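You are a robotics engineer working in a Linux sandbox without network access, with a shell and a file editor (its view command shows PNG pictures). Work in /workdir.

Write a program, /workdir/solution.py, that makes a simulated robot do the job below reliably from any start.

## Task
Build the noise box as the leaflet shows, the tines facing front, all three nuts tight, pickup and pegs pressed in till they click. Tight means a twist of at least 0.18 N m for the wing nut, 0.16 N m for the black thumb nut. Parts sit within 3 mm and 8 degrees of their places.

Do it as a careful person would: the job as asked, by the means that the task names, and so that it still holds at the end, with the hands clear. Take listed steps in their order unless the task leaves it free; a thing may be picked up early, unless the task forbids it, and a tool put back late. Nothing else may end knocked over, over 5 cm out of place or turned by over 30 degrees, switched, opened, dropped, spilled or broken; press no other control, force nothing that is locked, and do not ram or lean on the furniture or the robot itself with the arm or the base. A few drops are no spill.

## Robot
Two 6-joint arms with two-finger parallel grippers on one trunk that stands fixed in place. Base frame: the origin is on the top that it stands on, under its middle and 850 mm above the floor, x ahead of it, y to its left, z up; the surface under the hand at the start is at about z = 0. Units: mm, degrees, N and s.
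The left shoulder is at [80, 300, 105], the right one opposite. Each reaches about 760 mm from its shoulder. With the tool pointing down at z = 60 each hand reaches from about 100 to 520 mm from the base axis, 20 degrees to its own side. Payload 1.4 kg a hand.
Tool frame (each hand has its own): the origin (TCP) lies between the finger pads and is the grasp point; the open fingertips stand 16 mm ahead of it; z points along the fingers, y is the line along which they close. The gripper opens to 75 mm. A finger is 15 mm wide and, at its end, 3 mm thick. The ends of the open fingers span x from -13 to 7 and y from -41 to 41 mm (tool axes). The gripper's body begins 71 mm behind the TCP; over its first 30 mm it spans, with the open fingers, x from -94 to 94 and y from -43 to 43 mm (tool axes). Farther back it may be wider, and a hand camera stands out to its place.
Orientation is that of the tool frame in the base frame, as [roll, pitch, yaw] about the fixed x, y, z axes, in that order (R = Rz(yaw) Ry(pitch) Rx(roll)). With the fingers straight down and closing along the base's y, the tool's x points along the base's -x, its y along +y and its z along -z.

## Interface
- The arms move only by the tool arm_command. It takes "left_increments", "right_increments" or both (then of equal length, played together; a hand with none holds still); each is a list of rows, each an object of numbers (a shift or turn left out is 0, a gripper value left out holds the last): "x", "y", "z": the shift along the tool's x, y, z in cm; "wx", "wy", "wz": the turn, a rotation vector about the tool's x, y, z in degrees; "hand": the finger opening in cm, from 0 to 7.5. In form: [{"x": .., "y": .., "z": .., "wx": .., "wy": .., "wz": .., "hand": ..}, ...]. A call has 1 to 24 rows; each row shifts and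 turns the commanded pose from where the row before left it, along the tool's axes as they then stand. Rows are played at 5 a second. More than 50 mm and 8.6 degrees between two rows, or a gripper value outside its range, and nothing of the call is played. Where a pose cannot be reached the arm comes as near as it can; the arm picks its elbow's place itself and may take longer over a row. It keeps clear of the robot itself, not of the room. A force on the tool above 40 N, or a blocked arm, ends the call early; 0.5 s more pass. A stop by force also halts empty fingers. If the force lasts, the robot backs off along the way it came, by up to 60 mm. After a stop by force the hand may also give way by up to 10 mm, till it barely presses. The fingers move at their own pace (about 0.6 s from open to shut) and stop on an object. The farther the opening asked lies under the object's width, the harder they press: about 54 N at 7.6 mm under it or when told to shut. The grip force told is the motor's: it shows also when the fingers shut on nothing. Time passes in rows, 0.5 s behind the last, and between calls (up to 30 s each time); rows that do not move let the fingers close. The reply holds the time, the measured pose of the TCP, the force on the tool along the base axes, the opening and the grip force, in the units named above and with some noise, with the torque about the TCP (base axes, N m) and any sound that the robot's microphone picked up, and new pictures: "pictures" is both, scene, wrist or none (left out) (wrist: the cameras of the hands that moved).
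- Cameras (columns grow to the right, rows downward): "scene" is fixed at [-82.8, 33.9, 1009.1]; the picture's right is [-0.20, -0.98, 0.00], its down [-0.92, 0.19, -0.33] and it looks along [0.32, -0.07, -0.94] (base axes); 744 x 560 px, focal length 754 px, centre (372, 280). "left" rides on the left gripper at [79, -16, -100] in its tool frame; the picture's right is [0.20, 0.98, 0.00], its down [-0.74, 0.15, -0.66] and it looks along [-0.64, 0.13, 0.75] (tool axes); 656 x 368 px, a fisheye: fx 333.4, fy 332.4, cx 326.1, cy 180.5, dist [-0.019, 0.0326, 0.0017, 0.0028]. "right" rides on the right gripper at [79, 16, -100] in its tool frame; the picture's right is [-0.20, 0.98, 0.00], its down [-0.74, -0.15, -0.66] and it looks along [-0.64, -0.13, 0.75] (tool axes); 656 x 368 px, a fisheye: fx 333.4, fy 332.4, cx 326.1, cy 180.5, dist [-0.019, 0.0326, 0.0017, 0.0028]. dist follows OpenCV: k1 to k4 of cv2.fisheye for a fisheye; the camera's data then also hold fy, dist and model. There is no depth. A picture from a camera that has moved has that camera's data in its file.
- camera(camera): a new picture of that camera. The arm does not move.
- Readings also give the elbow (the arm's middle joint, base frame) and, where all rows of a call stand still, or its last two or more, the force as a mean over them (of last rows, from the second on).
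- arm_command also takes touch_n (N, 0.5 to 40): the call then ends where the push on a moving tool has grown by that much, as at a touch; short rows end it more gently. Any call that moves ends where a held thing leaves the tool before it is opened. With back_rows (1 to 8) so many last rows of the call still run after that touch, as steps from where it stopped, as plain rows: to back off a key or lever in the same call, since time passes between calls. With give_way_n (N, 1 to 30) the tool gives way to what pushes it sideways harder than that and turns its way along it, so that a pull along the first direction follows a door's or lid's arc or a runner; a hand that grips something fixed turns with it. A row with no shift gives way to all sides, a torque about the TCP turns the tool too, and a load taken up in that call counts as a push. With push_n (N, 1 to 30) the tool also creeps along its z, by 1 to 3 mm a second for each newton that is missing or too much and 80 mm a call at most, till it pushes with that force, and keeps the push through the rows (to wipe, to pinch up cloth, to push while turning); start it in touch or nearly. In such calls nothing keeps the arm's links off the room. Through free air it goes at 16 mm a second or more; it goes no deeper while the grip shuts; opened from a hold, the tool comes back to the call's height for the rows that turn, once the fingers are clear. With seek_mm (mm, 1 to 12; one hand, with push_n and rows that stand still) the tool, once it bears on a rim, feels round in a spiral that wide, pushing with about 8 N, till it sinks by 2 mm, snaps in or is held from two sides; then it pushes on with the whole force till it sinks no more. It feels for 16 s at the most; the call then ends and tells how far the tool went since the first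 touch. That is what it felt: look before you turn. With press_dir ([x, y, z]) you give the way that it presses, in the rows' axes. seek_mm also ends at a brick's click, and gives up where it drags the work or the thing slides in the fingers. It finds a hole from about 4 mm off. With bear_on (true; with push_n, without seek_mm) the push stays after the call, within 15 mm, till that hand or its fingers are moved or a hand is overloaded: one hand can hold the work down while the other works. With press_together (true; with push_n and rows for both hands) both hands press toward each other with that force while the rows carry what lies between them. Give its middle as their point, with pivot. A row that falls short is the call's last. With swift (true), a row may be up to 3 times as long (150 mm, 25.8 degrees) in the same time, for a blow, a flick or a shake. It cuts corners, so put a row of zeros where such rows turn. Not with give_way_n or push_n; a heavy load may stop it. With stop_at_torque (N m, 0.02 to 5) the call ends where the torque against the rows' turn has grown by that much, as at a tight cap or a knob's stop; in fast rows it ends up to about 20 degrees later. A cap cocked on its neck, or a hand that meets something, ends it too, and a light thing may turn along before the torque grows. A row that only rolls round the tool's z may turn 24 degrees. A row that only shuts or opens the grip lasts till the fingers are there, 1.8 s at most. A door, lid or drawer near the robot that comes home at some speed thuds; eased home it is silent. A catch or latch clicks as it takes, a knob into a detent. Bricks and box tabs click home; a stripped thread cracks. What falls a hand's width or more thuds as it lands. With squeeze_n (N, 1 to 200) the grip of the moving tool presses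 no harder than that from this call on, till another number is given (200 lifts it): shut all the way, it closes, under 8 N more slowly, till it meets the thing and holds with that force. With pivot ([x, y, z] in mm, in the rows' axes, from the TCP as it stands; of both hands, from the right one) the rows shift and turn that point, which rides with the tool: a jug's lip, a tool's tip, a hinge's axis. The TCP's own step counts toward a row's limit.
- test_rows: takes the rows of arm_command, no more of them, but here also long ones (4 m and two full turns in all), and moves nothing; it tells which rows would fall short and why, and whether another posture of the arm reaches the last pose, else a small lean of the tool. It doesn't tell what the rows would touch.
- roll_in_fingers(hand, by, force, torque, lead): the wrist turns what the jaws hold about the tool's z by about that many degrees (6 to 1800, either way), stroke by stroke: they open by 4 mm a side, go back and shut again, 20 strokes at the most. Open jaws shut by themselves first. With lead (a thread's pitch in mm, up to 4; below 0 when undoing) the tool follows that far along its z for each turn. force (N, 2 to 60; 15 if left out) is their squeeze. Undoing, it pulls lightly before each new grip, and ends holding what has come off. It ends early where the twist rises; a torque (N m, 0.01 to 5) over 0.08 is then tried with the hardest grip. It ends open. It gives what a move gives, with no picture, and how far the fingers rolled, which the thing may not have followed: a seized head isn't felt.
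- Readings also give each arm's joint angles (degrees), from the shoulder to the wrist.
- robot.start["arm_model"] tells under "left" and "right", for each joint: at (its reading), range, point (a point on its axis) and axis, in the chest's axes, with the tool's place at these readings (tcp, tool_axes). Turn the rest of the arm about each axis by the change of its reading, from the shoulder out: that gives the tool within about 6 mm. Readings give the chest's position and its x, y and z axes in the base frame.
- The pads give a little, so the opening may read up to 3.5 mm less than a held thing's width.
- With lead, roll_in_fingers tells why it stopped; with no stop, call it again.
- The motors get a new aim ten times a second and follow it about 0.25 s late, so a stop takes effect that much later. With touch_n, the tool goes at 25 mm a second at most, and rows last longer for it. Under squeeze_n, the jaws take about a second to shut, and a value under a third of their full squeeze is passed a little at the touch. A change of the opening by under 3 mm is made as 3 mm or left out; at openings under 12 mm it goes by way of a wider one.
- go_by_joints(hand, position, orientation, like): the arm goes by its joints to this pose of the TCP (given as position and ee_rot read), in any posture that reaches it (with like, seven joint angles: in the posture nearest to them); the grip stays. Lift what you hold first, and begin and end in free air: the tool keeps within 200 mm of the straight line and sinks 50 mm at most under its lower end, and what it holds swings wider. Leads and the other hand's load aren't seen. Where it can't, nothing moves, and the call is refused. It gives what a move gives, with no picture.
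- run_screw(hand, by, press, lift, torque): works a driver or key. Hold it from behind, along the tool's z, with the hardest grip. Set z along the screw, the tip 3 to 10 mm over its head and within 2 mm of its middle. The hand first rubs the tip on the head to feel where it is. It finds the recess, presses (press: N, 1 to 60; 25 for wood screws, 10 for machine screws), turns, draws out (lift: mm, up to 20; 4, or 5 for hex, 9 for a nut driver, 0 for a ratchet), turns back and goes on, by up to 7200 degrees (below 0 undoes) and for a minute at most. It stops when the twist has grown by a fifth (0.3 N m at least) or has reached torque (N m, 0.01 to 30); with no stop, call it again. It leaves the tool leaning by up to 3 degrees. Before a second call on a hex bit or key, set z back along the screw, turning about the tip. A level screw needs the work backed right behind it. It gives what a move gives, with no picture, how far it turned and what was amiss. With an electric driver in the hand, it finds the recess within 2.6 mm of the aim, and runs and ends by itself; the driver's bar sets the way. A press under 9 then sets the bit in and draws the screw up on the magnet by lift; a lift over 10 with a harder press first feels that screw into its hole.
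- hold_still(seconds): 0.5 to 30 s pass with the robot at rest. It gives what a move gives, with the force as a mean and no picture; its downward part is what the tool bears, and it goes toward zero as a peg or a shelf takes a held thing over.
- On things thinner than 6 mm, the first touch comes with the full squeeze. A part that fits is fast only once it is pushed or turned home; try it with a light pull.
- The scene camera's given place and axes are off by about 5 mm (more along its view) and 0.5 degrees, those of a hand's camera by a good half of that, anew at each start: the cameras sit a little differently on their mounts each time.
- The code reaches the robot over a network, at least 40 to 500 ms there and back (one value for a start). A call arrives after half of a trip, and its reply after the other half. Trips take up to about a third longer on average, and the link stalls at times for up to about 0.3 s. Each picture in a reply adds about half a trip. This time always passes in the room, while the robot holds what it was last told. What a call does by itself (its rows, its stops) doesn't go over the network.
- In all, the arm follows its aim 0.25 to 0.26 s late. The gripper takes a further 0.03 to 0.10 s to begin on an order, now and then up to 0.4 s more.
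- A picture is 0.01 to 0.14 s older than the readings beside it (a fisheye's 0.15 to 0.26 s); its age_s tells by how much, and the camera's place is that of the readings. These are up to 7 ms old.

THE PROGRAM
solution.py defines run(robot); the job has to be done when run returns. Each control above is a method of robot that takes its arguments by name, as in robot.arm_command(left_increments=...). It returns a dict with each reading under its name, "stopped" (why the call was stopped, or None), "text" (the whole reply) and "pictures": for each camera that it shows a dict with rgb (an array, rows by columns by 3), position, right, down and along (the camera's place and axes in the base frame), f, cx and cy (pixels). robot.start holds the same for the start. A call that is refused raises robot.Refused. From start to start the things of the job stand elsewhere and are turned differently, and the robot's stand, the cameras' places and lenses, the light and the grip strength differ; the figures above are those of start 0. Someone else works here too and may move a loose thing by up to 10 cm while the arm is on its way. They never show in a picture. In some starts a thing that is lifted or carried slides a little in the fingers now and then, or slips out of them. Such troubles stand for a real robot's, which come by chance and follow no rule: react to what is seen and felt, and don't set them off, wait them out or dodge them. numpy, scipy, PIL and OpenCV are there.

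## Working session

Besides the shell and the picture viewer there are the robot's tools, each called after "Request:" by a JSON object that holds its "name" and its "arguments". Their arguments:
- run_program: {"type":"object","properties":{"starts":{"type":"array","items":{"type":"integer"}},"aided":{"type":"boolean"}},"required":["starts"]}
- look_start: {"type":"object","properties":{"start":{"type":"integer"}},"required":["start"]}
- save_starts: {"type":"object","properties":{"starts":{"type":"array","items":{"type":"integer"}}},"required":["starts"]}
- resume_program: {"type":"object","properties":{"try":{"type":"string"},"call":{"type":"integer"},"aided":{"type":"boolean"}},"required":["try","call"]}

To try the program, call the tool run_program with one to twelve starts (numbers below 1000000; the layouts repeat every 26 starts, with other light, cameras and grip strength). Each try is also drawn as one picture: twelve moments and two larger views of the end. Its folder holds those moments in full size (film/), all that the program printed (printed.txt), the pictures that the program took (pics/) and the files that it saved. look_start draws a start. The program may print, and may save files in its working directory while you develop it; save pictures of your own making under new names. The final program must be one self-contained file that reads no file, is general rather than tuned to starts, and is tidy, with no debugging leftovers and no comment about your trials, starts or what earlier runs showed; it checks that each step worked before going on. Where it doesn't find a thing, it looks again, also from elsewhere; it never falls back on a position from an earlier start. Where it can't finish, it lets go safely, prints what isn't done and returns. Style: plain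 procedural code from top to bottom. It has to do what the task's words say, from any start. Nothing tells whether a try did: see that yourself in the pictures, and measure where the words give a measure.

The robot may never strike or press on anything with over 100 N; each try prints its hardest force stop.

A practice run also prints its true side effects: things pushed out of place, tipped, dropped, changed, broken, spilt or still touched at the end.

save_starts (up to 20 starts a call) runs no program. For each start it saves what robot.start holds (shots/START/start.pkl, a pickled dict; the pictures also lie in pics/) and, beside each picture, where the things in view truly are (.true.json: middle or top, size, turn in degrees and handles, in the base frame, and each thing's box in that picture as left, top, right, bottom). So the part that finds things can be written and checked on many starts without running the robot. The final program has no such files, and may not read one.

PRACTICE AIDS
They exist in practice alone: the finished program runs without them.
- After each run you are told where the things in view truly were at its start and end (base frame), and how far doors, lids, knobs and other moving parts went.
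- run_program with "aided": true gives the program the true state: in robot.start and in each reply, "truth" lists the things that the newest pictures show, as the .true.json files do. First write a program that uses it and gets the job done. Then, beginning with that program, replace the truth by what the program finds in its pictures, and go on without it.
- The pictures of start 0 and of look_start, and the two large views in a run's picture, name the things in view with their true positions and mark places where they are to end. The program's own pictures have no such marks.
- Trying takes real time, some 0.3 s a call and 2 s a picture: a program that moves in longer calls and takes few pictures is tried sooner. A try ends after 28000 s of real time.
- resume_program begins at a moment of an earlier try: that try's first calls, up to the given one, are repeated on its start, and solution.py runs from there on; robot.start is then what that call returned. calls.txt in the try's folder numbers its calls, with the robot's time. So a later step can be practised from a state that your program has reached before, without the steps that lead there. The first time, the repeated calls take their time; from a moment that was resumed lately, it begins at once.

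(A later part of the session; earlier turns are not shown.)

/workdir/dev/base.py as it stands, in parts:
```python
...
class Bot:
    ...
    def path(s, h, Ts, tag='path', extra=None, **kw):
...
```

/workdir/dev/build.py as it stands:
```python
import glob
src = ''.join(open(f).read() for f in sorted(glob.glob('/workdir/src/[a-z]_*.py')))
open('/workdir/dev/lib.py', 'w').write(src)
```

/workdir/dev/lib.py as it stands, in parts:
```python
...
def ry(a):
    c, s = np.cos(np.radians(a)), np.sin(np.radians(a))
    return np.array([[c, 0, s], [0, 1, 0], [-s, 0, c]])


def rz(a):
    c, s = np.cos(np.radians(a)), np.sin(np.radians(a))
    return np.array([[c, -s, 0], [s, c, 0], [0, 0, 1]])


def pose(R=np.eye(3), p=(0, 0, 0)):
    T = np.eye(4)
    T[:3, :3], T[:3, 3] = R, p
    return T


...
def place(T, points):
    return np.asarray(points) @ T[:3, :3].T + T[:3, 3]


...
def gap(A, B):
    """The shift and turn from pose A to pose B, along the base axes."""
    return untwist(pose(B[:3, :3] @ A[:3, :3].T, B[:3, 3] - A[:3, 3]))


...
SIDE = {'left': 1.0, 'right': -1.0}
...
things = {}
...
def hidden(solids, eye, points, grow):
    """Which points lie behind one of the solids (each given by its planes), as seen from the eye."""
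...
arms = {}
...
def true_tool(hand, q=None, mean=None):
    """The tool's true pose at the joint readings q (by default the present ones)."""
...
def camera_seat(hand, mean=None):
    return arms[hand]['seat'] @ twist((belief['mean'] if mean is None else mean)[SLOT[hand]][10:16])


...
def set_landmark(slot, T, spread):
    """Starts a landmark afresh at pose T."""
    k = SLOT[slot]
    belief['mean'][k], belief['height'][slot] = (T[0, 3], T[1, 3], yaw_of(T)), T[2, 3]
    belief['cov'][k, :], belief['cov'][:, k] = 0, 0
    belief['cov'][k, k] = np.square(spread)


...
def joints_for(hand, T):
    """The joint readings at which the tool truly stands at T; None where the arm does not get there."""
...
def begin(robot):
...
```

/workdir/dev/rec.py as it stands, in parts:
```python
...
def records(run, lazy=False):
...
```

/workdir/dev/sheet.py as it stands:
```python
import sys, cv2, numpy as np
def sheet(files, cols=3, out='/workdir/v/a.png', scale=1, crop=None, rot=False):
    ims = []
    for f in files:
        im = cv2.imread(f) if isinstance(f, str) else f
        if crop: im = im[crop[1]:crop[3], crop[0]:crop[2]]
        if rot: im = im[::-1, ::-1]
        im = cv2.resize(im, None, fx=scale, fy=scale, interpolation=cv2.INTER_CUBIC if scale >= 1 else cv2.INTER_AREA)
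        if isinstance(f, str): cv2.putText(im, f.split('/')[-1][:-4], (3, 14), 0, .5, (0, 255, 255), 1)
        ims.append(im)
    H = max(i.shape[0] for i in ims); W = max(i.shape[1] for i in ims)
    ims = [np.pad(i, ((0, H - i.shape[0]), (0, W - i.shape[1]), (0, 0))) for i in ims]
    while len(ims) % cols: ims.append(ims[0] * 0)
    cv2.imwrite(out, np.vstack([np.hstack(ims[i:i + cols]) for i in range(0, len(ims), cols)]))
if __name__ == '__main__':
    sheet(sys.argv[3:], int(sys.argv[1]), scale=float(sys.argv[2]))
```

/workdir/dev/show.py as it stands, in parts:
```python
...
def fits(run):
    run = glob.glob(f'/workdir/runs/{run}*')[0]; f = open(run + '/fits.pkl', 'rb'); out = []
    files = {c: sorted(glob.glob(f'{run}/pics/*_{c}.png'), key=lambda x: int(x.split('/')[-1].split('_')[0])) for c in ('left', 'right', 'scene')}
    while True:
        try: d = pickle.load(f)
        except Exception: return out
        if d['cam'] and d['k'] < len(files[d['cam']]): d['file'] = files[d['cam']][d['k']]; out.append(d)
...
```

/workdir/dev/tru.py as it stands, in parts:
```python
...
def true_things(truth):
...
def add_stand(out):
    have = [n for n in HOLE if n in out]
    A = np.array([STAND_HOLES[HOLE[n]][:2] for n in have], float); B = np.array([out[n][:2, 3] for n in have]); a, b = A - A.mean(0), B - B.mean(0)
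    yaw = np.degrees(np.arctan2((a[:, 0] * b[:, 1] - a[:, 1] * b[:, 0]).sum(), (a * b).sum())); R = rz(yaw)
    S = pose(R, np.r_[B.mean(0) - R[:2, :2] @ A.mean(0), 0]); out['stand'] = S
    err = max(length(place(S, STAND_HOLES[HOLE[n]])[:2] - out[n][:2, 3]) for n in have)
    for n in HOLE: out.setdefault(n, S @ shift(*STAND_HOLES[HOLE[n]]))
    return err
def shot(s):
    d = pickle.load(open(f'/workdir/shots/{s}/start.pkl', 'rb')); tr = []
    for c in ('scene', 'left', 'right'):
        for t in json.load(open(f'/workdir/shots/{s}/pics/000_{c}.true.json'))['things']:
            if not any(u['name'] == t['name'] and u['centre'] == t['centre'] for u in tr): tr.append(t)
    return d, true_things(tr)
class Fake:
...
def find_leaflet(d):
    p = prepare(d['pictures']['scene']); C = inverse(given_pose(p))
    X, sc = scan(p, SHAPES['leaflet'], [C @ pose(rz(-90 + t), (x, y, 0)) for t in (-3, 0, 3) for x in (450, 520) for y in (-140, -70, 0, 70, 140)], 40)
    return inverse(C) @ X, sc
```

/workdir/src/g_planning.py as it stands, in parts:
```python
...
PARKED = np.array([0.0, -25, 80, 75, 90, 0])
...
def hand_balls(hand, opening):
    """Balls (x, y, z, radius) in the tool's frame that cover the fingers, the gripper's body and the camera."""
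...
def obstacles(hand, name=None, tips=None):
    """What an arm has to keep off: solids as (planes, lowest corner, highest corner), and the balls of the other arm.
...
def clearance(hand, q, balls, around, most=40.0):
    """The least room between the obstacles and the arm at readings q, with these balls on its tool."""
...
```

```bash
cd /workdir; sed -n 137,300p runs/018_start3/log.txt | cut -c1-140 | awk 'NR<50 || NR>88'
```

```text
[131 196s] PLAN left wing nut ('left', [9.3, 7.5, 8.0, 0.0, 150.0])
[132 202s]  travel left True [0.8 -2.0 -3.0 0.4 0.2 -0.1]
[133 202s]   see left wing nut True 0.72 63 [0.6 0.1 -0.3 0.0 0.0 2.6] grow -0.09
[135 204s]   see left wing nut True 0.73 74 [0.5 2.1 0.3 -0.0 -0.0 0.1] grow -0.04
[136 207s]  glide True [-1.3 0.4 -3.9 0.8 0.7 -0.4]
[137 207s]   see left wing nut True 0.79 86 [0.5 0.4 -0.5 -0.0 0.1 -0.3] grow -0.03
[138 209s]  settle True 1 [0.1 0.2 0.6 0.5 -0.1 0.1]
[139 209s]   see left wing nut True 0.84 92 [0.7 0.3 -0.5 -0.0 0.1 -0.1] grow -0.07
[139 209s]  settle True 0 [0.3 0.2 0.5 0.5 -0.1 0.1]
[142 213s]  glide True [1.7 -1.4 5.0 -0.6 -0.7 -0.0]
[143 213s]   load True 0.77 58 [0.4 -0.2 0.1 0.1 0.5 -0.0] rel seat [47.8 -190.9 -45.0 0.8 1.3 -86.0] open 12.2 F [0.3 -0.7 -0.7]
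[144 219s]  travel left True [0.5 -0.5 1.3 0.2 -0.3 0.1]
[145 219s]   see box True 0.95 271 [1.9 0.8 0.2 0.2 0.1 -0.0] grow -0.04
[145 219s]   load True 0.83 62 [-0.0 0.0 -0.0 -0.0 -0.0 -0.0] rel seat [1.6 2.1 19.1 0.3 0.4 0.0] open 12.2 F [0.2 -0.4 0.1]
[147 224s]  settle True 2 [-0.6 0.0 0.0 -0.8 -0.6 4.6]
[148 224s]   see box True 0.96 294 [-0.1 0.4 -0.2 0.0 0.1 0.2] grow -0.11
[148 224s]   load True 0.80 61 [-0.1 -0.0 -0.0 0.0 0.0 -0.0] rel seat [0.2 -0.4 12.5 1.0 -0.2 -4.7] open 12.2 F [0.6 -0.5 0.2]
[151 229s]  settle True 3 [-0.1 0.2 -0.6 -1.0 -1.0 1.6]
[152 229s]   see box True 0.97 292 [-0.3 0.2 -0.0 0.0 0.1 0.1] grow -0.12
[152 229s]   load True 0.86 65 [0.0 0.0 0.0 0.0 0.1 -0.0] rel seat [-0.3 -0.3 11.0 1.4 -0.0 -1.6] open 12.2 F [-0.3 1.4 -0.8]
[154 233s]  settle True 2 [-0.1 0.1 0.1 -1.2 -1.1 1.7]
[155 233s]   see box True 0.98 297 [0.4 -0.2 0.1 -0.0 0.0 0.1] grow -0.11
[155 233s]   load True 0.86 65 [-0.0 -0.0 -0.0 0.0 0.1 -0.0] rel seat [0.2 -0.2 9.8 1.6 -0.2 -1.7] open 12.2 F [0.7 0.7 -0.4]
[157 237s]  settle False 2 [7.8 -6.6 -0.9 -1.2 -1.6 0.3]
[158 237s]   see box True 0.96 301 [1.4 0.5 0.5 0.1 -0.2 -0.0] grow -0.11
[158 237s]   load True 0.79 60 [-0.0 0.0 0.0 -0.0 -0.0 0.0] rel seat [0.9 11.2 6.1 2.2 -0.0 -0.2] open 12.2 F [-0.6 0.3 1.3]
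[160 242s]  settle False 2 [8.3 -7.9 -2.0 -1.7 -1.9 0.5]
[161 242s]   see box True 0.96 303 [0.2 0.1 -0.1 0.1 -0.0 0.0] grow -0.12
[161 242s]   load True 0.84 64 [0.0 -0.0 0.0 0.0 -0.0 -0.0] rel seat [0.9 11.6 4.5 2.6 -0.1 -0.5] open 12.2 F [-1.5 0.2 0.5]
[163 253s]  turned left 197 False 2 Tz -0.03 box [237.9 -1.6 -99.4]
[167 266s]   see box True 0.96 300 [0.9 -2.3 0.1 -0.0 0.1 0.5] grow -0.10
[167 266s]   mounted left wing nut False 0.13 15 rel seat [0.0 0.0 1.4 0.0 0.0 -47.6]
[168 268s]  settle True 1 [0.4 -0.6 1.0 -0.2 -0.5 -0.0]
[171 285s]  turned left 197 False 2 Tz -0.02 box [236.5 -2.2 -98.9]
[175 296s]   see box True 0.97 344 [-0.4 -1.2 0.3 -0.1 0.1 0.0] grow -0.03
[175 296s]   mounted left wing nut False 0.10 10 rel seat [0.0 0.0 0.8 0.0 0.0 115.5]
[176 299s]  settle True 1 [-0.6 0.2 -0.2 -0.3 0.1 0.5]
[179 312s]  turned left 179 False 2 Tz 0.01 box [235.9 -1.9 -98.8]
[183 324s]   see box True 0.98 319 [-0.4 -0.4 0.0 -0.1 0.2 0.0] grow 0.02
[183 324s]   mounted left wing nut False 0.16 16 rel seat [0.0 0.0 0.3 0.0 0.0 -63.8]
[184 326s]  settle True 1 [0.0 0.1 0.7 -0.3 -0.4 0.6]
[187 340s]  turned left 179 False 2 Tz -0.02 box [235.8 -1.7 -98.9]
[191 351s]   see box True 0.97 316 [0.4 -0.3 -0.0 -0.1 0.1 -0.0] grow 0.03
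[191 351s]   mounted left wing nut False 0.12 12 rel seat [0.0 0.0 -0.2 0.0 0.0 117.4]
[192 353s]  settle True 1 [-0.2 -0.3 -0.0 -0.4 -0.1 0.8]
[195 366s]  turned left 179 False 2 Tz -0.01 box [235.6 -2.1 -98.9]
[199 377s]   see box True 0.96 310 [-0.1 -0.4 0.0 -0.0 0.1 -0.0] grow 0.05
[199 377s]   mounted left wing nut False 0.13 13 rel seat [0.0 0.0 -0.7 0.0 0.0 -61.4]
[200 379s]  settle True 1 [0.0 0.9 -0.3 -0.1 -0.2 0.1]
[337 772s]  settle False 10 [-0.9 0.8 -3.6 0.4 0.3 0.8]
[340 786s]  turned left 179 False 2 Tz 0.03 box [236.0 -1.6 -98.6]
[344 797s]   see box True 0.62 274 [0.6 1.2 1.2 0.4 -0.2 -0.4] grow 0.43
[344 797s]   mounted left wing nut False 0.15 11 rel seat [0.0 0.0 -6.2 0.0 0.0 116.7]
[354 822s]  settle False 10 [20.5 -9.0 -2.8 -0.5 -4.0 4.8]
[356 826s] STOP stopped in row 7 (left hand): the torque grew by the amount asked; the commanded pose is now the measured one
[358 828s]  turned left 16 True 3 Tz 0.69 box [236.3 -1.6 -98.9]
[360 829s]   see box False 0.23 118 [-0.1 0.8 -0.5 -0.0 -0.0 0.2] grow -0.16
[360 829s]   mounted left wing nut False 0.10 8 rel seat [0.0 0.0 -6.2 0.0 0.0 100.9]
[362 832s]   see box False 0.16 76 [0.6 -0.4 -0.2 -0.0 -0.0 -0.0] grow -0.10
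[362 832s]   mounted left wing nut False 0.29 17 rel seat [0.0 0.0 -6.2 0.0 0.0 100.9]
[362 832s] STATE 362 before right wing nut
[362 832s] PLAN right wing nut ('right', [8.8, 7.5, 0.0, 0.0, 255.0])
[363 837s]  travel left True [3.0 -1.7 -4.7 -0.2 0.9 -0.2]
[364 842s]  travel right True [-1.0 -0.8 -2.7 0.2 0.9 -0.1]
[365 842s]   see right wing nut True 0.80 68 [0.1 0.1 -0.1 -0.0 0.0 1.9] grow -0.05
[367 844s]   see right wing nut True 0.80 90 [0.5 1.8 -0.1 -0.0 0.1 0.1] grow 0.07
[368 847s]  glide True [0.9 -0.7 -0.9 0.1 -0.1 -0.3]
[369 847s]   see right wing nut True 0.83 102 [-0.8 0.2 0.5 0.1 0.0 -0.1] grow 0.25
[370 849s]  settle True 1 [-0.1 0.1 -0.0 0.5 -0.1 -0.2]
[371 849s]   see right wing nut True 0.79 99 [0.1 0.5 0.0 0.0 0.0 0.6] grow 0.14
[371 849s]  settle True 0 [-0.1 0.4 0.0 0.5 -0.1 -0.0]
[374 853s]  glide True [0.3 -0.1 2.7 0.3 -0.4 -0.0]
[375 853s]   load True 0.77 72 [0.3 -0.1 0.1 0.0 0.6 -0.1] rel seat [-204.7 29.8 -42.6 1.2 1.2 -147.0] open 12.2 F [-1.4 -0.8 -1.0]
[377 864s]  travel right True [4.1 1.3 -2.8 -0.2 0.0 -0.2]
[378 864s]   see box False 0.10 42 [0.7 1.3 0.6 0.1 -0.2 -0.2] grow 0.04
[378 864s]   load True 0.77 72 [-0.0 0.0 -0.0 -0.0 -0.0 -0.1] rel seat [2.4 3.1 23.4 -0.2 -0.1 -0.0] open 12.2 F [-0.5 -0.7 -1.5]
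[381 869s]  settle True 3 [0.6 -0.2 -0.8 0.8 0.9 2.0]
[382 869s]   see box False 0.11 45 [0.5 1.1 0.4 0.1 -0.1 0.5] grow 0.03
[382 869s]   load True 0.66 61 [0.0 -0.0 0.0 -0.0 -0.0 -0.1] rel seat [0.7 0.0 13.3 0.4 1.1 -2.0] open 12.2 F [0.7 1.7 0.3]
[383 871s]  settle True 1 [0.1 -0.2 -0.3 0.5 -0.4 1.8]
[384 871s]   see box False 0.10 42 [-0.1 0.1 0.3 0.0 0.0 0.4] grow 0.02
[384 871s]   load True 0.71 66 [0.0 0.0 -0.0 -0.0 -0.0 0.0] rel seat [0.2 -0.1 10.8 0.7 -0.2 -1.8] open 12.2 F [-0.2 0.7 -0.6]
[385 873s]  settle True 1 [0.2 0.3 0.4 0.8 -0.6 1.8]
[386 873s]   see box False 0.10 43 [-0.1 0.1 1.0 0.1 0.1 0.4] grow 0.01
[386 873s]   load True 0.71 66 [-0.0 0.0 -0.0 -0.0 -0.0 0.0] rel seat [0.1 0.3 9.6 1.0 -0.2 -1.8] open 12.2 F [0.1 -0.8 0.1]
[388 877s]  settle False 2 [-0.1 -0.2 -2.1 1.1 -0.7 0.8]
[389 877s]   see box False 0.11 48 [0.2 0.5 1.1 0.1 0.2 0.8] grow 0.02
[389 877s]   load True 0.72 67 [-0.0 -0.0 -0.0 -0.0 -0.0 0.0] rel seat [-0.0 -0.2 7.5 1.3 -0.2 -0.8] open 12.2 F [0.2 0.1 -0.5]
[391 881s]  settle False 2 [-0.3 -0.4 -4.8 -0.5 -0.1 0.9]
[392 881s]   see box False 0.10 40 [0.0 0.4 0.1 0.1 -0.1 0.6] grow -0.03
[392 881s]   load True 0.73 68 [-0.0 -0.0 0.0 0.0 -0.0 0.0] rel seat [-0.1 -0.5 7.3 -0.4 -0.3 -0.8] open 12.2 F [-0.7 -0.8 -0.3]
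[393 884s]  settle True 1 [-0.2 -0.3 -1.1 -1.0 0.1 -1.0]
[394 884s]   see box False 0.09 39 [-0.4 0.2 -0.1 0.0 0.0 0.4] grow -0.00
[394 884s]   load True 0.71 66 [0.0 -0.0 0.0 -0.0 0.0 -0.0] rel seat [-0.0 -0.4 13.6 -1.0 -0.3 1.0] open 12.2 F [0.4 0.4 -0.6]
[397 889s]  settle True 3 [-0.0 0.1 -0.1 -0.5 -0.1 -1.0]
[398 889s]   see box False 0.09 40 [-0.1 0.5 0.1 0.0 -0.0 0.4] grow -0.00
[398 889s]   load True 0.70 65 [0.0 0.0 -0.0 0.0 -0.0 -0.0] rel seat [-0.1 0.1 10.6 -0.4 -0.3 1.0] open 12.2 F [0.2 0.6 0.2]
[398 889s]  settle True 0 [0.0 0.2 -0.6 -0.5 -0.1 -1.0]
[399 889s]   see box False 0.10 43 [-0.1 0.5 0.1 -0.0 -0.0 0.5] grow 0.00
[399 889s]   load True 0.70 65 [0.0 0.0 -0.0 0.0 -0.0 -0.0] rel seat [-0.0 0.1 10.6 -0.4 -0.4 0.9] open 12.2 F [0.2 0.6 0.2]
[400 892s]  settle True 1 [0.2 -0.1 0.7 0.2 -0.6 -1.6]
[401 892s]   see box False 0.09 39 [0.1 0.5 0.2 0.2 -0.0 0.3] grow 0.01
[401 892s]   load True 0.74 69 [-0.0 0.0 -0.0 -0.0 0.0 -0.0] rel seat [0.2 0.0 4.8 0.4 -0.4 1.6] open 12.2 F [0.6 1.1 -1.5]
[403 896s]  settle False 2 [0.3 -0.1 -0.5 0.6 -0.7 -2.3]
[404 896s]   see box False 0.09 38 [0.4 0.7 -0.3 0.1 -0.1 0.3] grow 0.02
[404 896s]   load True 0.74 69 [-0.0 0.0 -0.0 0.0 0.0 -0.0] rel seat [0.3 -0.0 3.0 0.8 -0.4 2.3] open 12.2 F [0.2 0.2 0.3]
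[406 906s]  turned right 197 False 2 Tz 0.03 box [236.1 -1.5 -98.9]
[410 918s]   see box False 0.07 31 [-1.1 0.7 -0.3 0.1 0.1 -0.1] grow -0.01
[410 918s]   mounted right wing nut False 0.26 28 rel seat [0.0 0.0 -1.2 0.0 0.0 60.4]
[417 930s]  settle True 7 [-1.0 0.5 -0.6 0.1 -0.3 -0.4]
[420 943s]  turned right 192 False 2 Tz 0.03 box [236.1 -1.5 -98.9]
[424 955s]   see box False 0.08 31 [0.3 -0.2 -0.2 0.2 -0.0 -0.2] grow -0.07
[424 955s]   mounted right wing nut False 0.16 17 rel seat [0.0 0.0 -1.7 -0.0 -0.0 -131.2]
[434 972s]  settle False 10 [-2.6 1.0 0.2 0.2 0.5 1.6]
[437 988s]  turned right 180 False 2 Tz 0.01 box [236.1 -1.5 -98.9]
[441 1000s]   see box False 0.10 36 [1.1 -0.1 -0.3 0.1 -0.0 -0.2] grow -0.02
[441 1000s]   mounted right wing nut False 0.09 8 rel seat [0.0 0.0 -2.2 0.0 0.0 49.2]
[451 1019s]  settle False 10 [-1.7 0.1 0.4 -0.3 0.7 1.4]
[453 1025s] STOP stopped in row 15 (right hand): the held thing left the tool; the commanded pose is now the measured one
[472 1048s]  turned right 176 False 20 Tz 0.04 box [236.1 -1.5 -98.9]
[476 1059s]   see box False 0.10 39 [-0.2 0.9 0.2 0.1 0.1 0.5] grow 0.02
[476 1059s]   mounted right wing nut False 0.09 8 rel seat [0.0 0.0 -2.7 -0.0 -0.0 -126.7]
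[486 1077s]  settle False 10 [-2.0 0.3 0.0 0.6 0.8 1.2]
[489 1088s]  turned right 180 False 2 Tz -0.01 box [236.1 -1.5 -98.9]
[493 1100s]   see box False 0.10 39 [-0.1 0.3 -0.1 0.0 -0.0 0.8] grow 0.00
```

```bash
cd /workdir; python3 - <<'E'
import sys; sys.path.insert(0,'dev')
from rec import records
import numpy as np
np.set_printoptions(precision=2,suppress=True,linewidth=200)
R=records('018_start3')
for i in list(range(85,95))+list(range(153,164)):
    n,k,d=R[i]
    if n=='camera': continue
    rows=k.get('left_increments')
    print(i,n,d['time_s'],d['left_position'],d['left_ee_rot'],d['left_joint angles'],d['left_wrist_force'],d['stopped'], repr(d['text'].split('chest axes')[-1][55:]))
    if rows and len(rows)<10:
        A=np.array([[r[c] for c in ('x','y','z','wx','wy','wz')] for r in rows])*(10,10,10,1,1,1)
        print('   ',np.cumsum(A,0).round(1).tolist())
E
```

```text
85 arm_command 137.2 [221.0, 91.1, 91.4] [-176.8, -3.9, 80.4] [58.7, 10.3, 0.0, 101.9, 72.9, 90.2, -40.8] [0.4, 0.2, -0.7] None ''
    [[-0.0, -0.3, -0.1, -0.0, 0.1, 0.1], [3.5, 3.7, -1.1, -1.4, 1.3, 0.1], [0.3, -0.0, -0.3, -0.1, 0.2, 0.1], [0.3, -0.0, -0.3, -0.1, 0.2, 0.1]]
88 arm_command 140.2 [217.0, 98.1, 88.9] [-176.3, -4.4, 80.3] [58.6, 9.3, 0.0, 103.8, 72.7, 90.1, -40.9] [-0.3, 0.9, -0.2] None ''
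    [[-0.4, -0.0, 0.0, 0.0, -0.1, 0.0], [0.3, -0.6, -14.2, -2.2, -2.7, -0.0], [0.2, -0.5, -4.8, -0.7, -1.0, -0.0], [15.6, -13.9, 11.4, 2.2, 2.4, 0.0], [8.6, -7.8, 3.2, 0.8, 0.8, 0.0], [-9.7, 9.4, 5.2, -3.0, -3.5, 1.9], [0.3, -1.1, 3.0, -0.8, -1.1, 0.3], [0.3, -1.1, 3.0, -0.8, -1.1, 0.3]]
89 arm_command 142.0 [217.1, 97.9, 88.9] [-176.3, -4.4, 80.3] [58.7, 9.3, 0.0, 103.8, 72.7, 90.1, -40.9] [0.3, -0.8, 1.5] None ''
    [[5.8, -5.0, -2.5, 1.4, 1.4, -0.2], [5.7, -4.9, 6.4, 2.8, 3.1, -0.2], [6.0, -5.1, -1.6, 1.5, 1.6, -0.2], [-11.5, 10.0, 0.5, -2.1, -2.5, -0.2], [-0.1, 0.1, -2.1, 0.3, 0.2, -0.2], [-0.1, 0.1, -2.1, 0.3, 0.2, -0.2]]
91 arm_command 144.2 [218.2, 97.4, 88.5] [-178.0, -6.1, 80.3] [59.8, 9.7, 0.0, 103.8, 72.5, 92.3, -39.7] [-0.9, -1.1, 1.5] None ''
    [[5.7, -5.1, -2.1, 1.1, 1.2, 0.0], [5.9, -2.4, 9.7, -0.1, 6.8, 2.4], [5.8, -4.7, 1.9, 0.8, 3.0, 0.9], [-13.1, 9.5, 4.2, -3.0, -1.6, -2.0], [-0.1, 0.8, 1.3, -0.5, 1.5, 0.1], [-0.1, 0.8, 1.3, -0.5, 1.5, 0.1]]
92 arm_command 146.0 [218.2, 97.2, 88.5] [-178.0, -6.1, 80.2] [59.9, 9.7, 0.0, 103.7, 72.5, 92.4, -39.7] [-0.6, 0.6, 1.3] None ''
    [[6.5, -3.6, -4.9, -0.1, 1.4, -0.1], [1.3, -9.8, 10.1, 4.0, 2.3, -0.0], [5.7, -5.5, -1.6, 0.8, 1.7, -0.1], [-14.1, 12.4, 0.5, -3.2, -2.9, 1.9], [-0.6, -1.0, -2.7, -0.4, 0.4, 0.2], [-0.6, -1.0, -2.7, -0.4, 0.4, 0.2]]
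94 arm_command 148.5 [220.3, 90.6, 91.9] [-177.6, -6.1, 80.1] [60.0, 11.4, 0.0, 101.0, 73.9, 92.0, -39.7] [0.5, -0.2, -1.3] None ''
    [[3.7, -2.1, -7.4, 0.5, 1.2, -0.1], [3.3, -3.1, -7.2, 1.6, 1.9, 0.1], [1.1, -2.4, -8.8, 1.9, 1.8, 0.2], [-0.1, -2.0, -9.5, 2.1, 1.7, 0.2], [-0.1, -2.0, -9.5, 2.1, 1.7, 0.2], [-0.1, -2.0, -9.5, 2.1, 1.7, 0.2], [0.8, -0.1, -10.0, 0.6, 1.0, -0.1], [0.8, -0.1, -10.0, 0.6, 1.0, -0.1]]
153 arm_command 231.5 [236.1, 112.4, 88.8] [174.5, 9.4, -132.5] [43.1, 2.2, 0.0, 109.7, 73.7, 99.3, 91.6] [0.4, -0.3, 0.1] None ''
    [[-0.3, -0.2, 0.0, -0.0, -0.0, -0.1], [-5.1, -0.4, 9.7, -1.9, -2.2, 0.2], [-0.9, 0.0, 0.9, -0.2, -0.2, -0.1], [-0.9, 1.2, 0.9, -0.2, -0.2, 1.5], [-0.9, 0.2, 0.9, -0.2, -0.2, 0.1], [-0.9, 0.2, 0.9, -0.2, -0.2, 0.1]]
154 arm_command 232.9 [236.4, 112.5, 87.7] [174.2, 9.4, -132.5] [43.1, 2.5, 0.0, 109.7, 73.7, 99.3, 91.6] [0.7, 0.7, -0.4] None ''
    [[0.2, -0.2, -1.0, 0.3, -0.1, -0.1], [1.7, -0.2, 8.2, -1.9, -0.1, 0.3], [0.3, 0.1, -0.0, 0.1, -0.1, -0.1], [0.3, 0.1, -0.0, 0.1, -0.1, -0.1]]
156 arm_command 235.7 [227.9, 119.3, 84.3] [173.8, 9.3, -131.6] [43.0, 0.7, 0.0, 112.4, 73.4, 99.0, 92.5] [-0.6, 1.5, 0.1] None ''
    [[-0.2, -0.2, 0.2, -0.1, -0.0, -0.0], [2.8, 1.0, -17.7, 3.8, 2.1, -0.6], [-1.1, 0.8, -6.0, 1.4, 0.2, -0.3], [1.5, 23.2, 14.0, -3.3, 0.1, 0.5], [0.0, 12.5, 3.2, -0.9, 0.1, 0.1], [0.3, -3.1, 2.6, 2.3, 0.3, -2.4], [1.0, -18.7, 2.0, 5.6, 0.5, -4.8], [-0.9, 1.9, 1.4, 1.3, 0.2, -1.6], [-0.9, 1.9, 1.4, 1.3, 0.2, -1.6]]
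157 arm_command 237.3 [228.3, 119.4, 84.3] [173.8, 9.2, -130.9] [42.9, 0.7, 0.0, 112.4, 73.5, 98.9, 93.0] [-0.6, 0.3, 1.3] None ''
    [[-0.3, 10.2, -0.1, -1.9, 0.0, 0.7], [0.2, -6.0, -0.7, 1.5, 0.2, -1.8], [1.2, -22.1, -1.4, 4.9, 0.6, -4.3], [-1.2, 0.1, -2.0, 0.2, 0.2, -0.8], [-1.2, 0.1, -2.0, 0.2, 0.2, -0.8]]
159 arm_command 239.8 [228.1, 119.2, 82.9] [173.4, 9.2, -131.3] [42.9, 1.1, 0.0, 112.4, 73.4, 98.9, 92.7] [-0.4, -0.9, 0.4] None ''
    [[-0.1, 2.9, 1.4, -1.0, 0.1, 0.6], [0.7, -1.5, 4.1, -0.6, 0.2, 0.6], [1.5, -5.1, 6.8, -0.4, 0.3, 0.5], [1.7, -6.8, 7.2, -0.1, 0.3, 0.5], [1.7, -6.8, 7.2, -0.1, 0.3, 0.5], [1.7, -6.8, 7.2, -0.1, 0.3, 0.5], [0.3, -1.1, 2.4, -0.3, 0.2, 0.5], [0.3, -1.1, 2.4, -0.3, 0.2, 0.5]]
160 arm_command 242.0 [228.0, 119.1, 82.8] [173.4, 9.2, -131.4] [43.0, 1.1, 0.0, 112.4, 73.4, 99.0, 92.7] [-1.5, 0.2, 0.5] None ''
    [[-0.3, 3.8, -0.5, -0.7, -0.1, 0.5], [0.1, -0.7, 0.3, 0.1, -0.0, 0.3], [0.4, -4.3, 1.1, 0.8, -0.0, 0.2], [0.5, -6.1, 1.5, 1.1, -0.0, 0.2], [0.5, -6.1, 1.5, 1.1, -0.0, 0.2], [0.5, -6.1, 1.5, 1.1, -0.0, 0.2], [-0.0, -0.2, -0.3, 0.1, -0.0, 0.3], [-0.0, -0.2, -0.3, 0.1, -0.0, 0.3]]
162 arm_command 247.8 [245.7, 125.4, 79.2] [177.7, 5.3, 123.1] [46.0, 1.3, 0.0, 113.1, 60.0, 91.2, -10.9] [0.0, 1.7, 0.1] None ''
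163 arm_command 253.2 [252.9, 107.2, 78.0] [-179.1, 7.7, 32.5] [49.5, 1.3, 0.0, 113.0, 67.6, 82.5, -98.2] [0.4, 0.4, 1.3] None ''
```

```bash
cd /workdir; sed -n 66,94p runs/018_start17/log.txt | cut -c1-150; python3 dev/show.py 018_start17 3 430 96 96w 106 122 122r 122w; cat > dev/q1.py <<'E'
import sys, os; sys.path.insert(0,'/workdir/dev')
from tru import *
from show import fits
from rec import records
for s in (6,17,3,13):
    F=fits(f'018_start{s}'); R=records(f'018_start{s}'); T=true_things(R[0][2]['truth'])
    done=set()
    for d in F:
        if d['name'] in T and d['name'] not in done and d['n']>28:
            done.add(d['name']); W=d['C']@d['pose']
            print(s,d['n'],d['name'],round(d['share'],2),'seen-true',gap(T[d['name']],W), 'true', T[d['name']][:2,3])
E
python3 dev/q1.py
```

```text
[92 178s]   see box True 0.94 425 [-1.7 -0.5 -4.0 -0.1 -0.0 0.1] grow -0.01
[92 178s]   see comb True 0.71 429 [-0.1 -0.8 -0.1 0.0 0.1 -0.9] grow 0.02
[94 181s]   see box True 0.92 363 [0.5 -0.1 -0.4 0.1 -0.2 -0.0] grow -0.03
[94 181s]   see comb True 0.70 502 [0.1 0.1 0.3 0.1 0.1 -0.0] grow 0.07
[95 184s]  glide True [-0.1 2.5 -3.7 0.5 0.5 0.1]
[96 184s]   see box True 0.92 302 [0.8 -0.8 -0.1 -0.0 -0.0 -0.1] grow 0.03
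[96 184s]   see comb True 0.69 551 [0.0 -0.2 0.4 0.0 0.1 0.0] grow 0.14
[98 189s]  settle True 2 [0.0 0.3 0.2 -0.3 -0.0 -0.1]
[99 189s]   see box True 0.90 278 [0.8 0.3 0.1 0.2 -0.1 0.1] grow 0.03
[99 189s]   see comb True 0.69 565 [0.0 0.1 0.5 0.2 0.1 0.1] grow 0.17
[99 189s]  settle True 0 [0.2 -0.1 0.4 -0.4 -0.1 -0.1]
[101 191s]   see box True 0.90 336 [0.2 -0.4 0.2 0.0 -0.1 0.0] grow -0.02
[102 194s]  glide True [0.2 0.3 4.8 -0.3 -0.4 0.0]
[103 194s]   load True 0.53 416 [0.3 -0.7 0.1 0.4 -0.5 -1.2] rel seat [-68.4 182.6 -36.0 -0.2 -0.2 9.7] open 50.1 F [0.5 -1.5 -0.8]
[104 198s]  travel left True [-0.9 -0.4 4.0 -0.7 -0.6 0.3]
[105 198s]   see box True 0.80 341 [-0.9 0.2 1.6 0.2 -0.1 -0.1] grow 0.03
[105 198s]   load True 0.55 430 [-0.0 -0.0 -0.1 -0.0 0.4 0.0] rel seat [-0.2 0.7 23.9 -0.9 0.9 -0.1] open 50.1 F [-0.6 -0.8 -0.8]
[109 206s]  settle True 4 [0.1 -0.0 1.2 -1.6 -1.2 0.2]
[110 206s]   see box True 0.81 354 [-0.1 -0.4 0.0 -0.0 -0.1 -0.1] grow -0.05
[110 206s]   load True 0.57 440 [-0.0 -0.0 -0.0 -0.0 -0.0 -0.0] rel seat [0.1 0.0 20.3 -1.5 1.3 -0.2] open 50.1 F [-0.5 -1.4 -0.8]
[112 211s]  settle True 2 [-0.1 0.0 -0.4 0.2 -0.2 0.2]
[113 211s]   see box True 0.82 367 [0.1 0.2 0.0 -0.1 -0.0 0.0] grow -0.03
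[113 211s]   load True 0.57 440 [-0.0 -0.0 -0.0 -0.1 0.0 0.0] rel seat [-0.1 -0.0 19.9 -0.2 -0.3 -0.2] open 50.1 F [0.1 0.0 -1.5]
[115 216s]  settle True 2 [-0.1 -0.2 0.4 -0.0 -0.3 0.1]
[116 216s]   see box True 0.81 358 [-0.1 0.2 0.0 0.0 0.0 -0.0] grow -0.06
[116 216s]   load True 0.57 442 [0.0 -0.0 -0.0 -0.0 -0.1 0.0] rel seat [-0.2 -0.1 18.6 -0.4 -0.1 -0.1] open 50.1 F [-0.2 0.3 -1.0]
[118 220s]  settle False 2 [0.2 -0.4 -1.8 -0.4 -0.6 0.1]
[119 220s]   see box True 0.84 374 [0.0 -0.2 -0.1 -0.0 0.0 -0.1] grow -0.05
[119 220s]   load True 0.57 444 [0.0 -0.0 0.1 -0.0 -0.4 -0.0] rel seat [-0.3 -0.2 16.4 -0.7 -0.2 -0.1] open 50.1 F [1.0 0.9 -1.6]
no fit at 106
6 30 box 0.92 seen-true [-10.55  -9.25  -5.56  -0.63   0.44  -1.64] true [272.  15.]
6 30 bridge 0.52 seen-true [-4.95 -9.75  0.16  0.   -0.13 -2.61] true [ 431. -280.]
6 95 comb 0.94 seen-true [-11.91 -11.38   0.16  -0.15  -0.06  -1.88] true [473.    58.42]
6 138 left wing nut 0.44 seen-true [-10.06  -9.09   0.18   0.    -0.04  -2.97] true [463. -25.]
6 299 right wing nut 0.74 seen-true [-13.03  -8.56   0.01  -0.03  -0.01  -2.24] true [402. -33.]
6 467 pickup 0.22 seen-true [-10.76  -6.08   0.1   -0.01  -0.01   0.01] true [ 383. -163.]
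6 473 black sleeve 0.91 seen-true [-19.31  -4.3    0.11   0.01  -0.     0.01] true [ 264. -177.]
6 507 large bell 0.41 seen-true [-13.9   -2.91   0.03   0.     0.    -0.  ] true [ 166. -298.]
6 513 white sleeve 0.25 seen-true [-13.52  -3.41  -0.02  -0.01  -0.01   0.  ] true [ 196. -204.]
6 519 small bell 0.27 seen-true [-16.75  -7.86   0.45  -0.01  -0.09  -0.01] true [ 338. -284.]
6 525 thumb nut 0.18 seen-true [ 5.83 -2.24  0.03 -0.   -0.    0.  ] true [ 272. -279.]
6 533 red peg 1.0 seen-true [-8.24 -6.47 -0.49  0.06  0.11 -0.01] true [309. 234.]
17 31 bridge 0.39 seen-true [ 14.26 -11.83  -0.48  -0.09   0.2    2.8 ] true [ 386. -333.]
17 66 box 0.93 seen-true [ 8.11  4.77 -0.57 -0.28  0.2   2.43] true [215. -33.]
17 92 comb 0.71 seen-true [-1.77  5.14 -0.06  0.06 -0.06  3.07] true [421.82  58.08]
3 30 box 0.77 seen-true [ 4.29 -4.18 -1.1  -0.23  0.3  -1.44] true [232.   4.]
3 30 bridge 0.98 seen-true [-1.42 -7.77 -1.06  0.2  -0.04 -0.52] true [ 408. -264.]
3 69 comb 0.95 seen-true [  8.7  -10.58  -1.14  -0.07   0.06  -1.37] true [426.69 132.81]
3 133 left wing nut 0.72 seen-true [  4.63 -12.57  -0.25   0.04   0.01  -1.43] true [417.  24.]
3 365 right wing nut 0.8 seen-true [  3.92 -11.35  -0.13  -0.02   0.04  -2.13] true [402. -62.]
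13 30 bridge 0.96 seen-true [-7.21  9.17 -6.48 -0.09  1.07  0.67] true [ 452. -285.]
13 46 box 0.99 seen-true [-3.06  2.91  0.75  0.01 -0.04 -0.81] true [203. -24.]
13 69 comb 0.95 seen-true [-4.42  2.63 -0.06  0.07 -0.02 -0.61] true [389.09  58.62]
13 103 left wing nut 0.0 seen-true [-0.74  8.39 -0.    0.   -0.    4.01] true [392. -52.]
13 250 right wing nut 0.78 seen-true [-7.34  2.67 -0.22 -0.05  0.01  0.34] true [ 384. -143.]
13 400 pickup 0.93 seen-true [-8.16  4.79  0.48  0.14 -0.1  -0.04] true [339. -84.]
```

View /workdir/v/a.png

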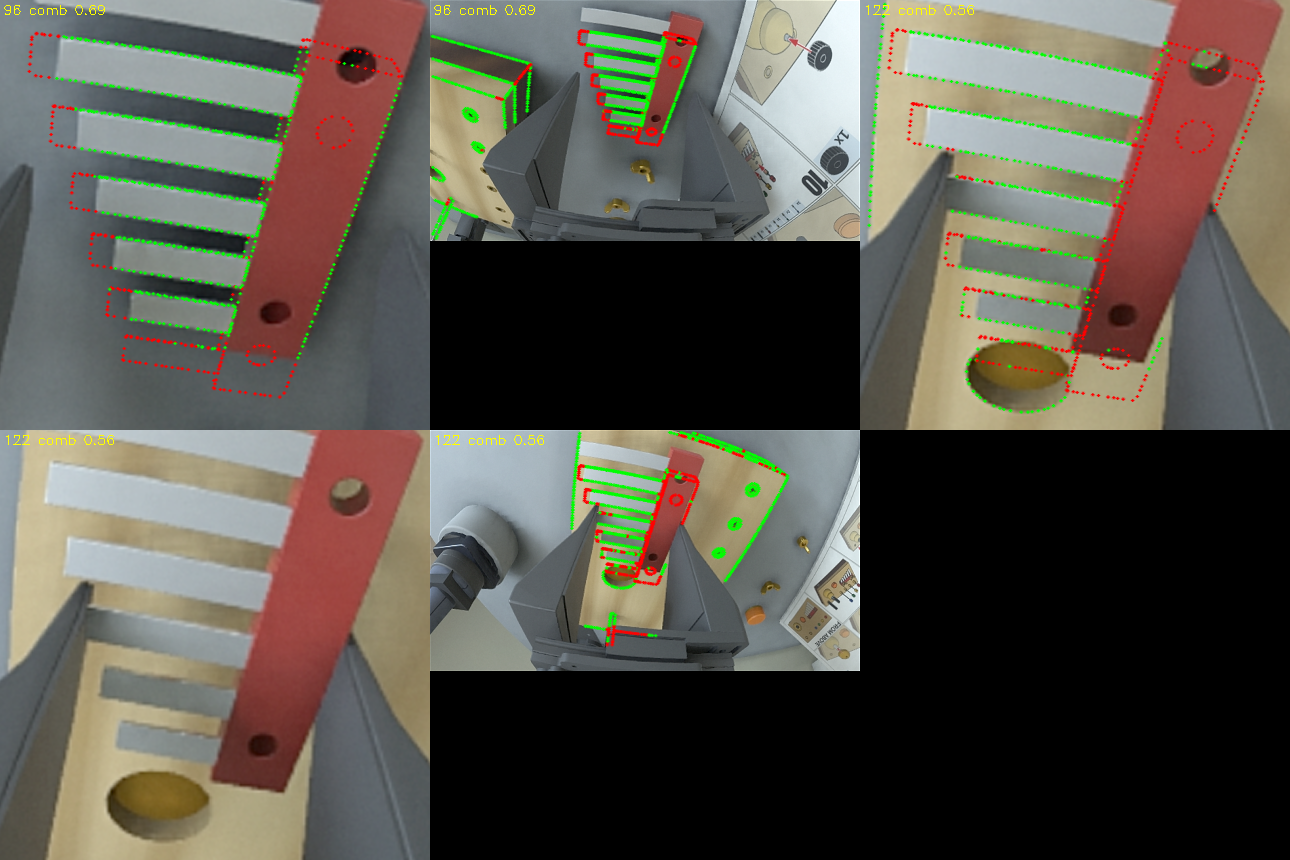

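```bash
cd /workdir; python3 - <<'E'
import sys; sys.path.insert(0,'dev')
from sheet import sheet
sheet([f'shots/{s}/pics/000_scene.png' for s in range(0,26)][:20],5,scale=0.42)
E
cat runs/018_start3/pics/000_scene.json | head -c 600
```

```text
{"position": [-148.7, 70.4, 1008.6], "right": [-0.1673, -0.9859, 0.0], "down": [-0.889, 0.1509, -0.4324], "along": [0.4263, -0.0723, -0.9017], "f": 769.3, "cx": 372.0, "cy": 280.0, "age_s": 0.043}
```

View /workdir/v/a.png

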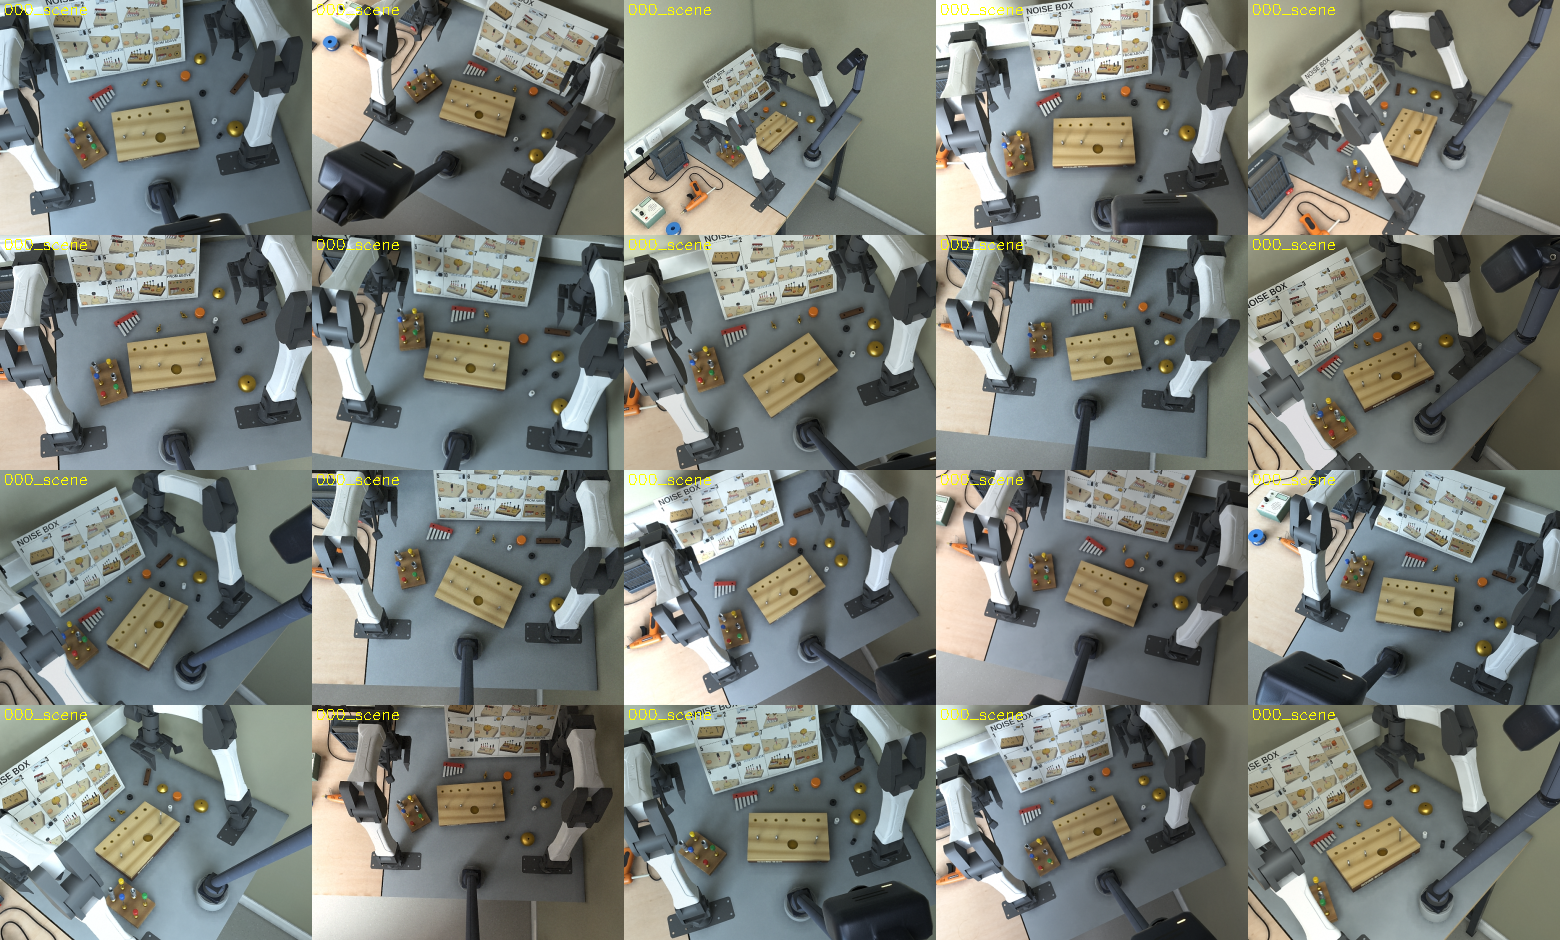

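```bash
cd /workdir; cat >> src/g_planning.py <<'E'
def viewpoints(hand, target, distance):
    """Joint angles from which a hand's camera has a free view of a point, the handiest first."""
    balls, around, views = hand_balls(hand, 75), obstacles(hand), []
    seen_at = place(camera_seat(hand), np.array([0, -0.25, 0.97]) * distance)
    for heading, tilt in itertools.product(range(0, 360, 30), (0, 12, 24)):
        R = rz(heading) @ ry(180 - tilt)
        T = pose(R, target - R @ seen_at)
        q = joints_for(hand, T)
        if q is not None and abs(q[5]) < 105 and clearance(hand, q, balls, around) > 25:
            eye = (T @ camera_seat(hand))[:3, 3]
            if not hidden([solid[0] for solid in around[0]], eye, (target + 0.15 * (eye - target))[None], 0):
                views.append((tilt / 12 + abs(q[5]) / 60, q))
    return [q for _, q in sorted(views, key=lambda view: view[0])]


E
python3 dev/build.py; cat > dev/q2.py <<'E'
import sys; sys.path.insert(0,'/workdir/dev')
from tru import *
d,T=shot(3); begin(Fake(d)); add_stand(T); set_landmark('box',T.pop('box'),(4,4,1.5)); things.update(T); things['leaflet']=find_leaflet(d)[0]
for h in SIDE: arms[h]['q']=PARKED.copy()
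for h,t in (('right',(400,-290,0)),('right',(200,-290,0)),('right',(100,-130,0)),('right',(400,-90,0)),('left',(420,100,0)),('left',(250,230,0)),('left',(100,120,0))):
  for dist in (240,280):
    V=viewpoints(h,np.array(t,float),dist); print(h,t,dist,len(V),V[0] if V else '',true_tool(h,V[0])[:3,3] if V else '')
E
python3 dev/q2.py
```

```text
right (400, -290, 0) 240 14 [ 2.63 18.54 84.19 76.37 90.    2.63] [ 374.17 -283.53  114.86]
right (400, -290, 0) 280 12 [ 3.37 15.08 80.63 83.43 90.    3.37] [ 356.59 -279.93  150.68]
right (200, -290, 0) 240 4 [  2.35 -25.42 126.13  78.83  89.96  32.35] [ 180.87 -271.48  114.86]
right (200, -290, 0) 280 0  
right (100, -130, 0) 240 0  
right (100, -130, 0) 280 0  
right (400, -90, 0) 240 19 [32.51 33.35 62.26 83.35 90.    2.51] [374.39 -97.31 114.86]
right (400, -90, 0) 280 10 [33.76  9.97 88.87 67.96 90.79  3.67] [ 331.06 -118.18  138.36]
left (420, 100, 0) 240 17 [ 31.02  35.13  59.68  84.13  90.03 -28.98] [401.65 119.4  113.57]
left (420, 100, 0) 280 9 [30.51 12.55 86.01 68.19 90.11  0.5 ] [351.23 128.29 137.04]
left (250, 230, 0) 240 0  
left (250, 230, 0) 280 10 [ 22.76 -14.27 110.99  82.72  89.97  22.76] [206.41 220.11 149.37]
left (100, 120, 0) 240 11 [ 77.61 -15.29 119.88  74.85  89.98  17.61] [ 81.65 139.4  113.57]
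left (100, 120, 0) 280 12 [ 80.52 -19.37 114.58  84.29  90.01  -9.48] [ 90.11 163.59 149.37]
```

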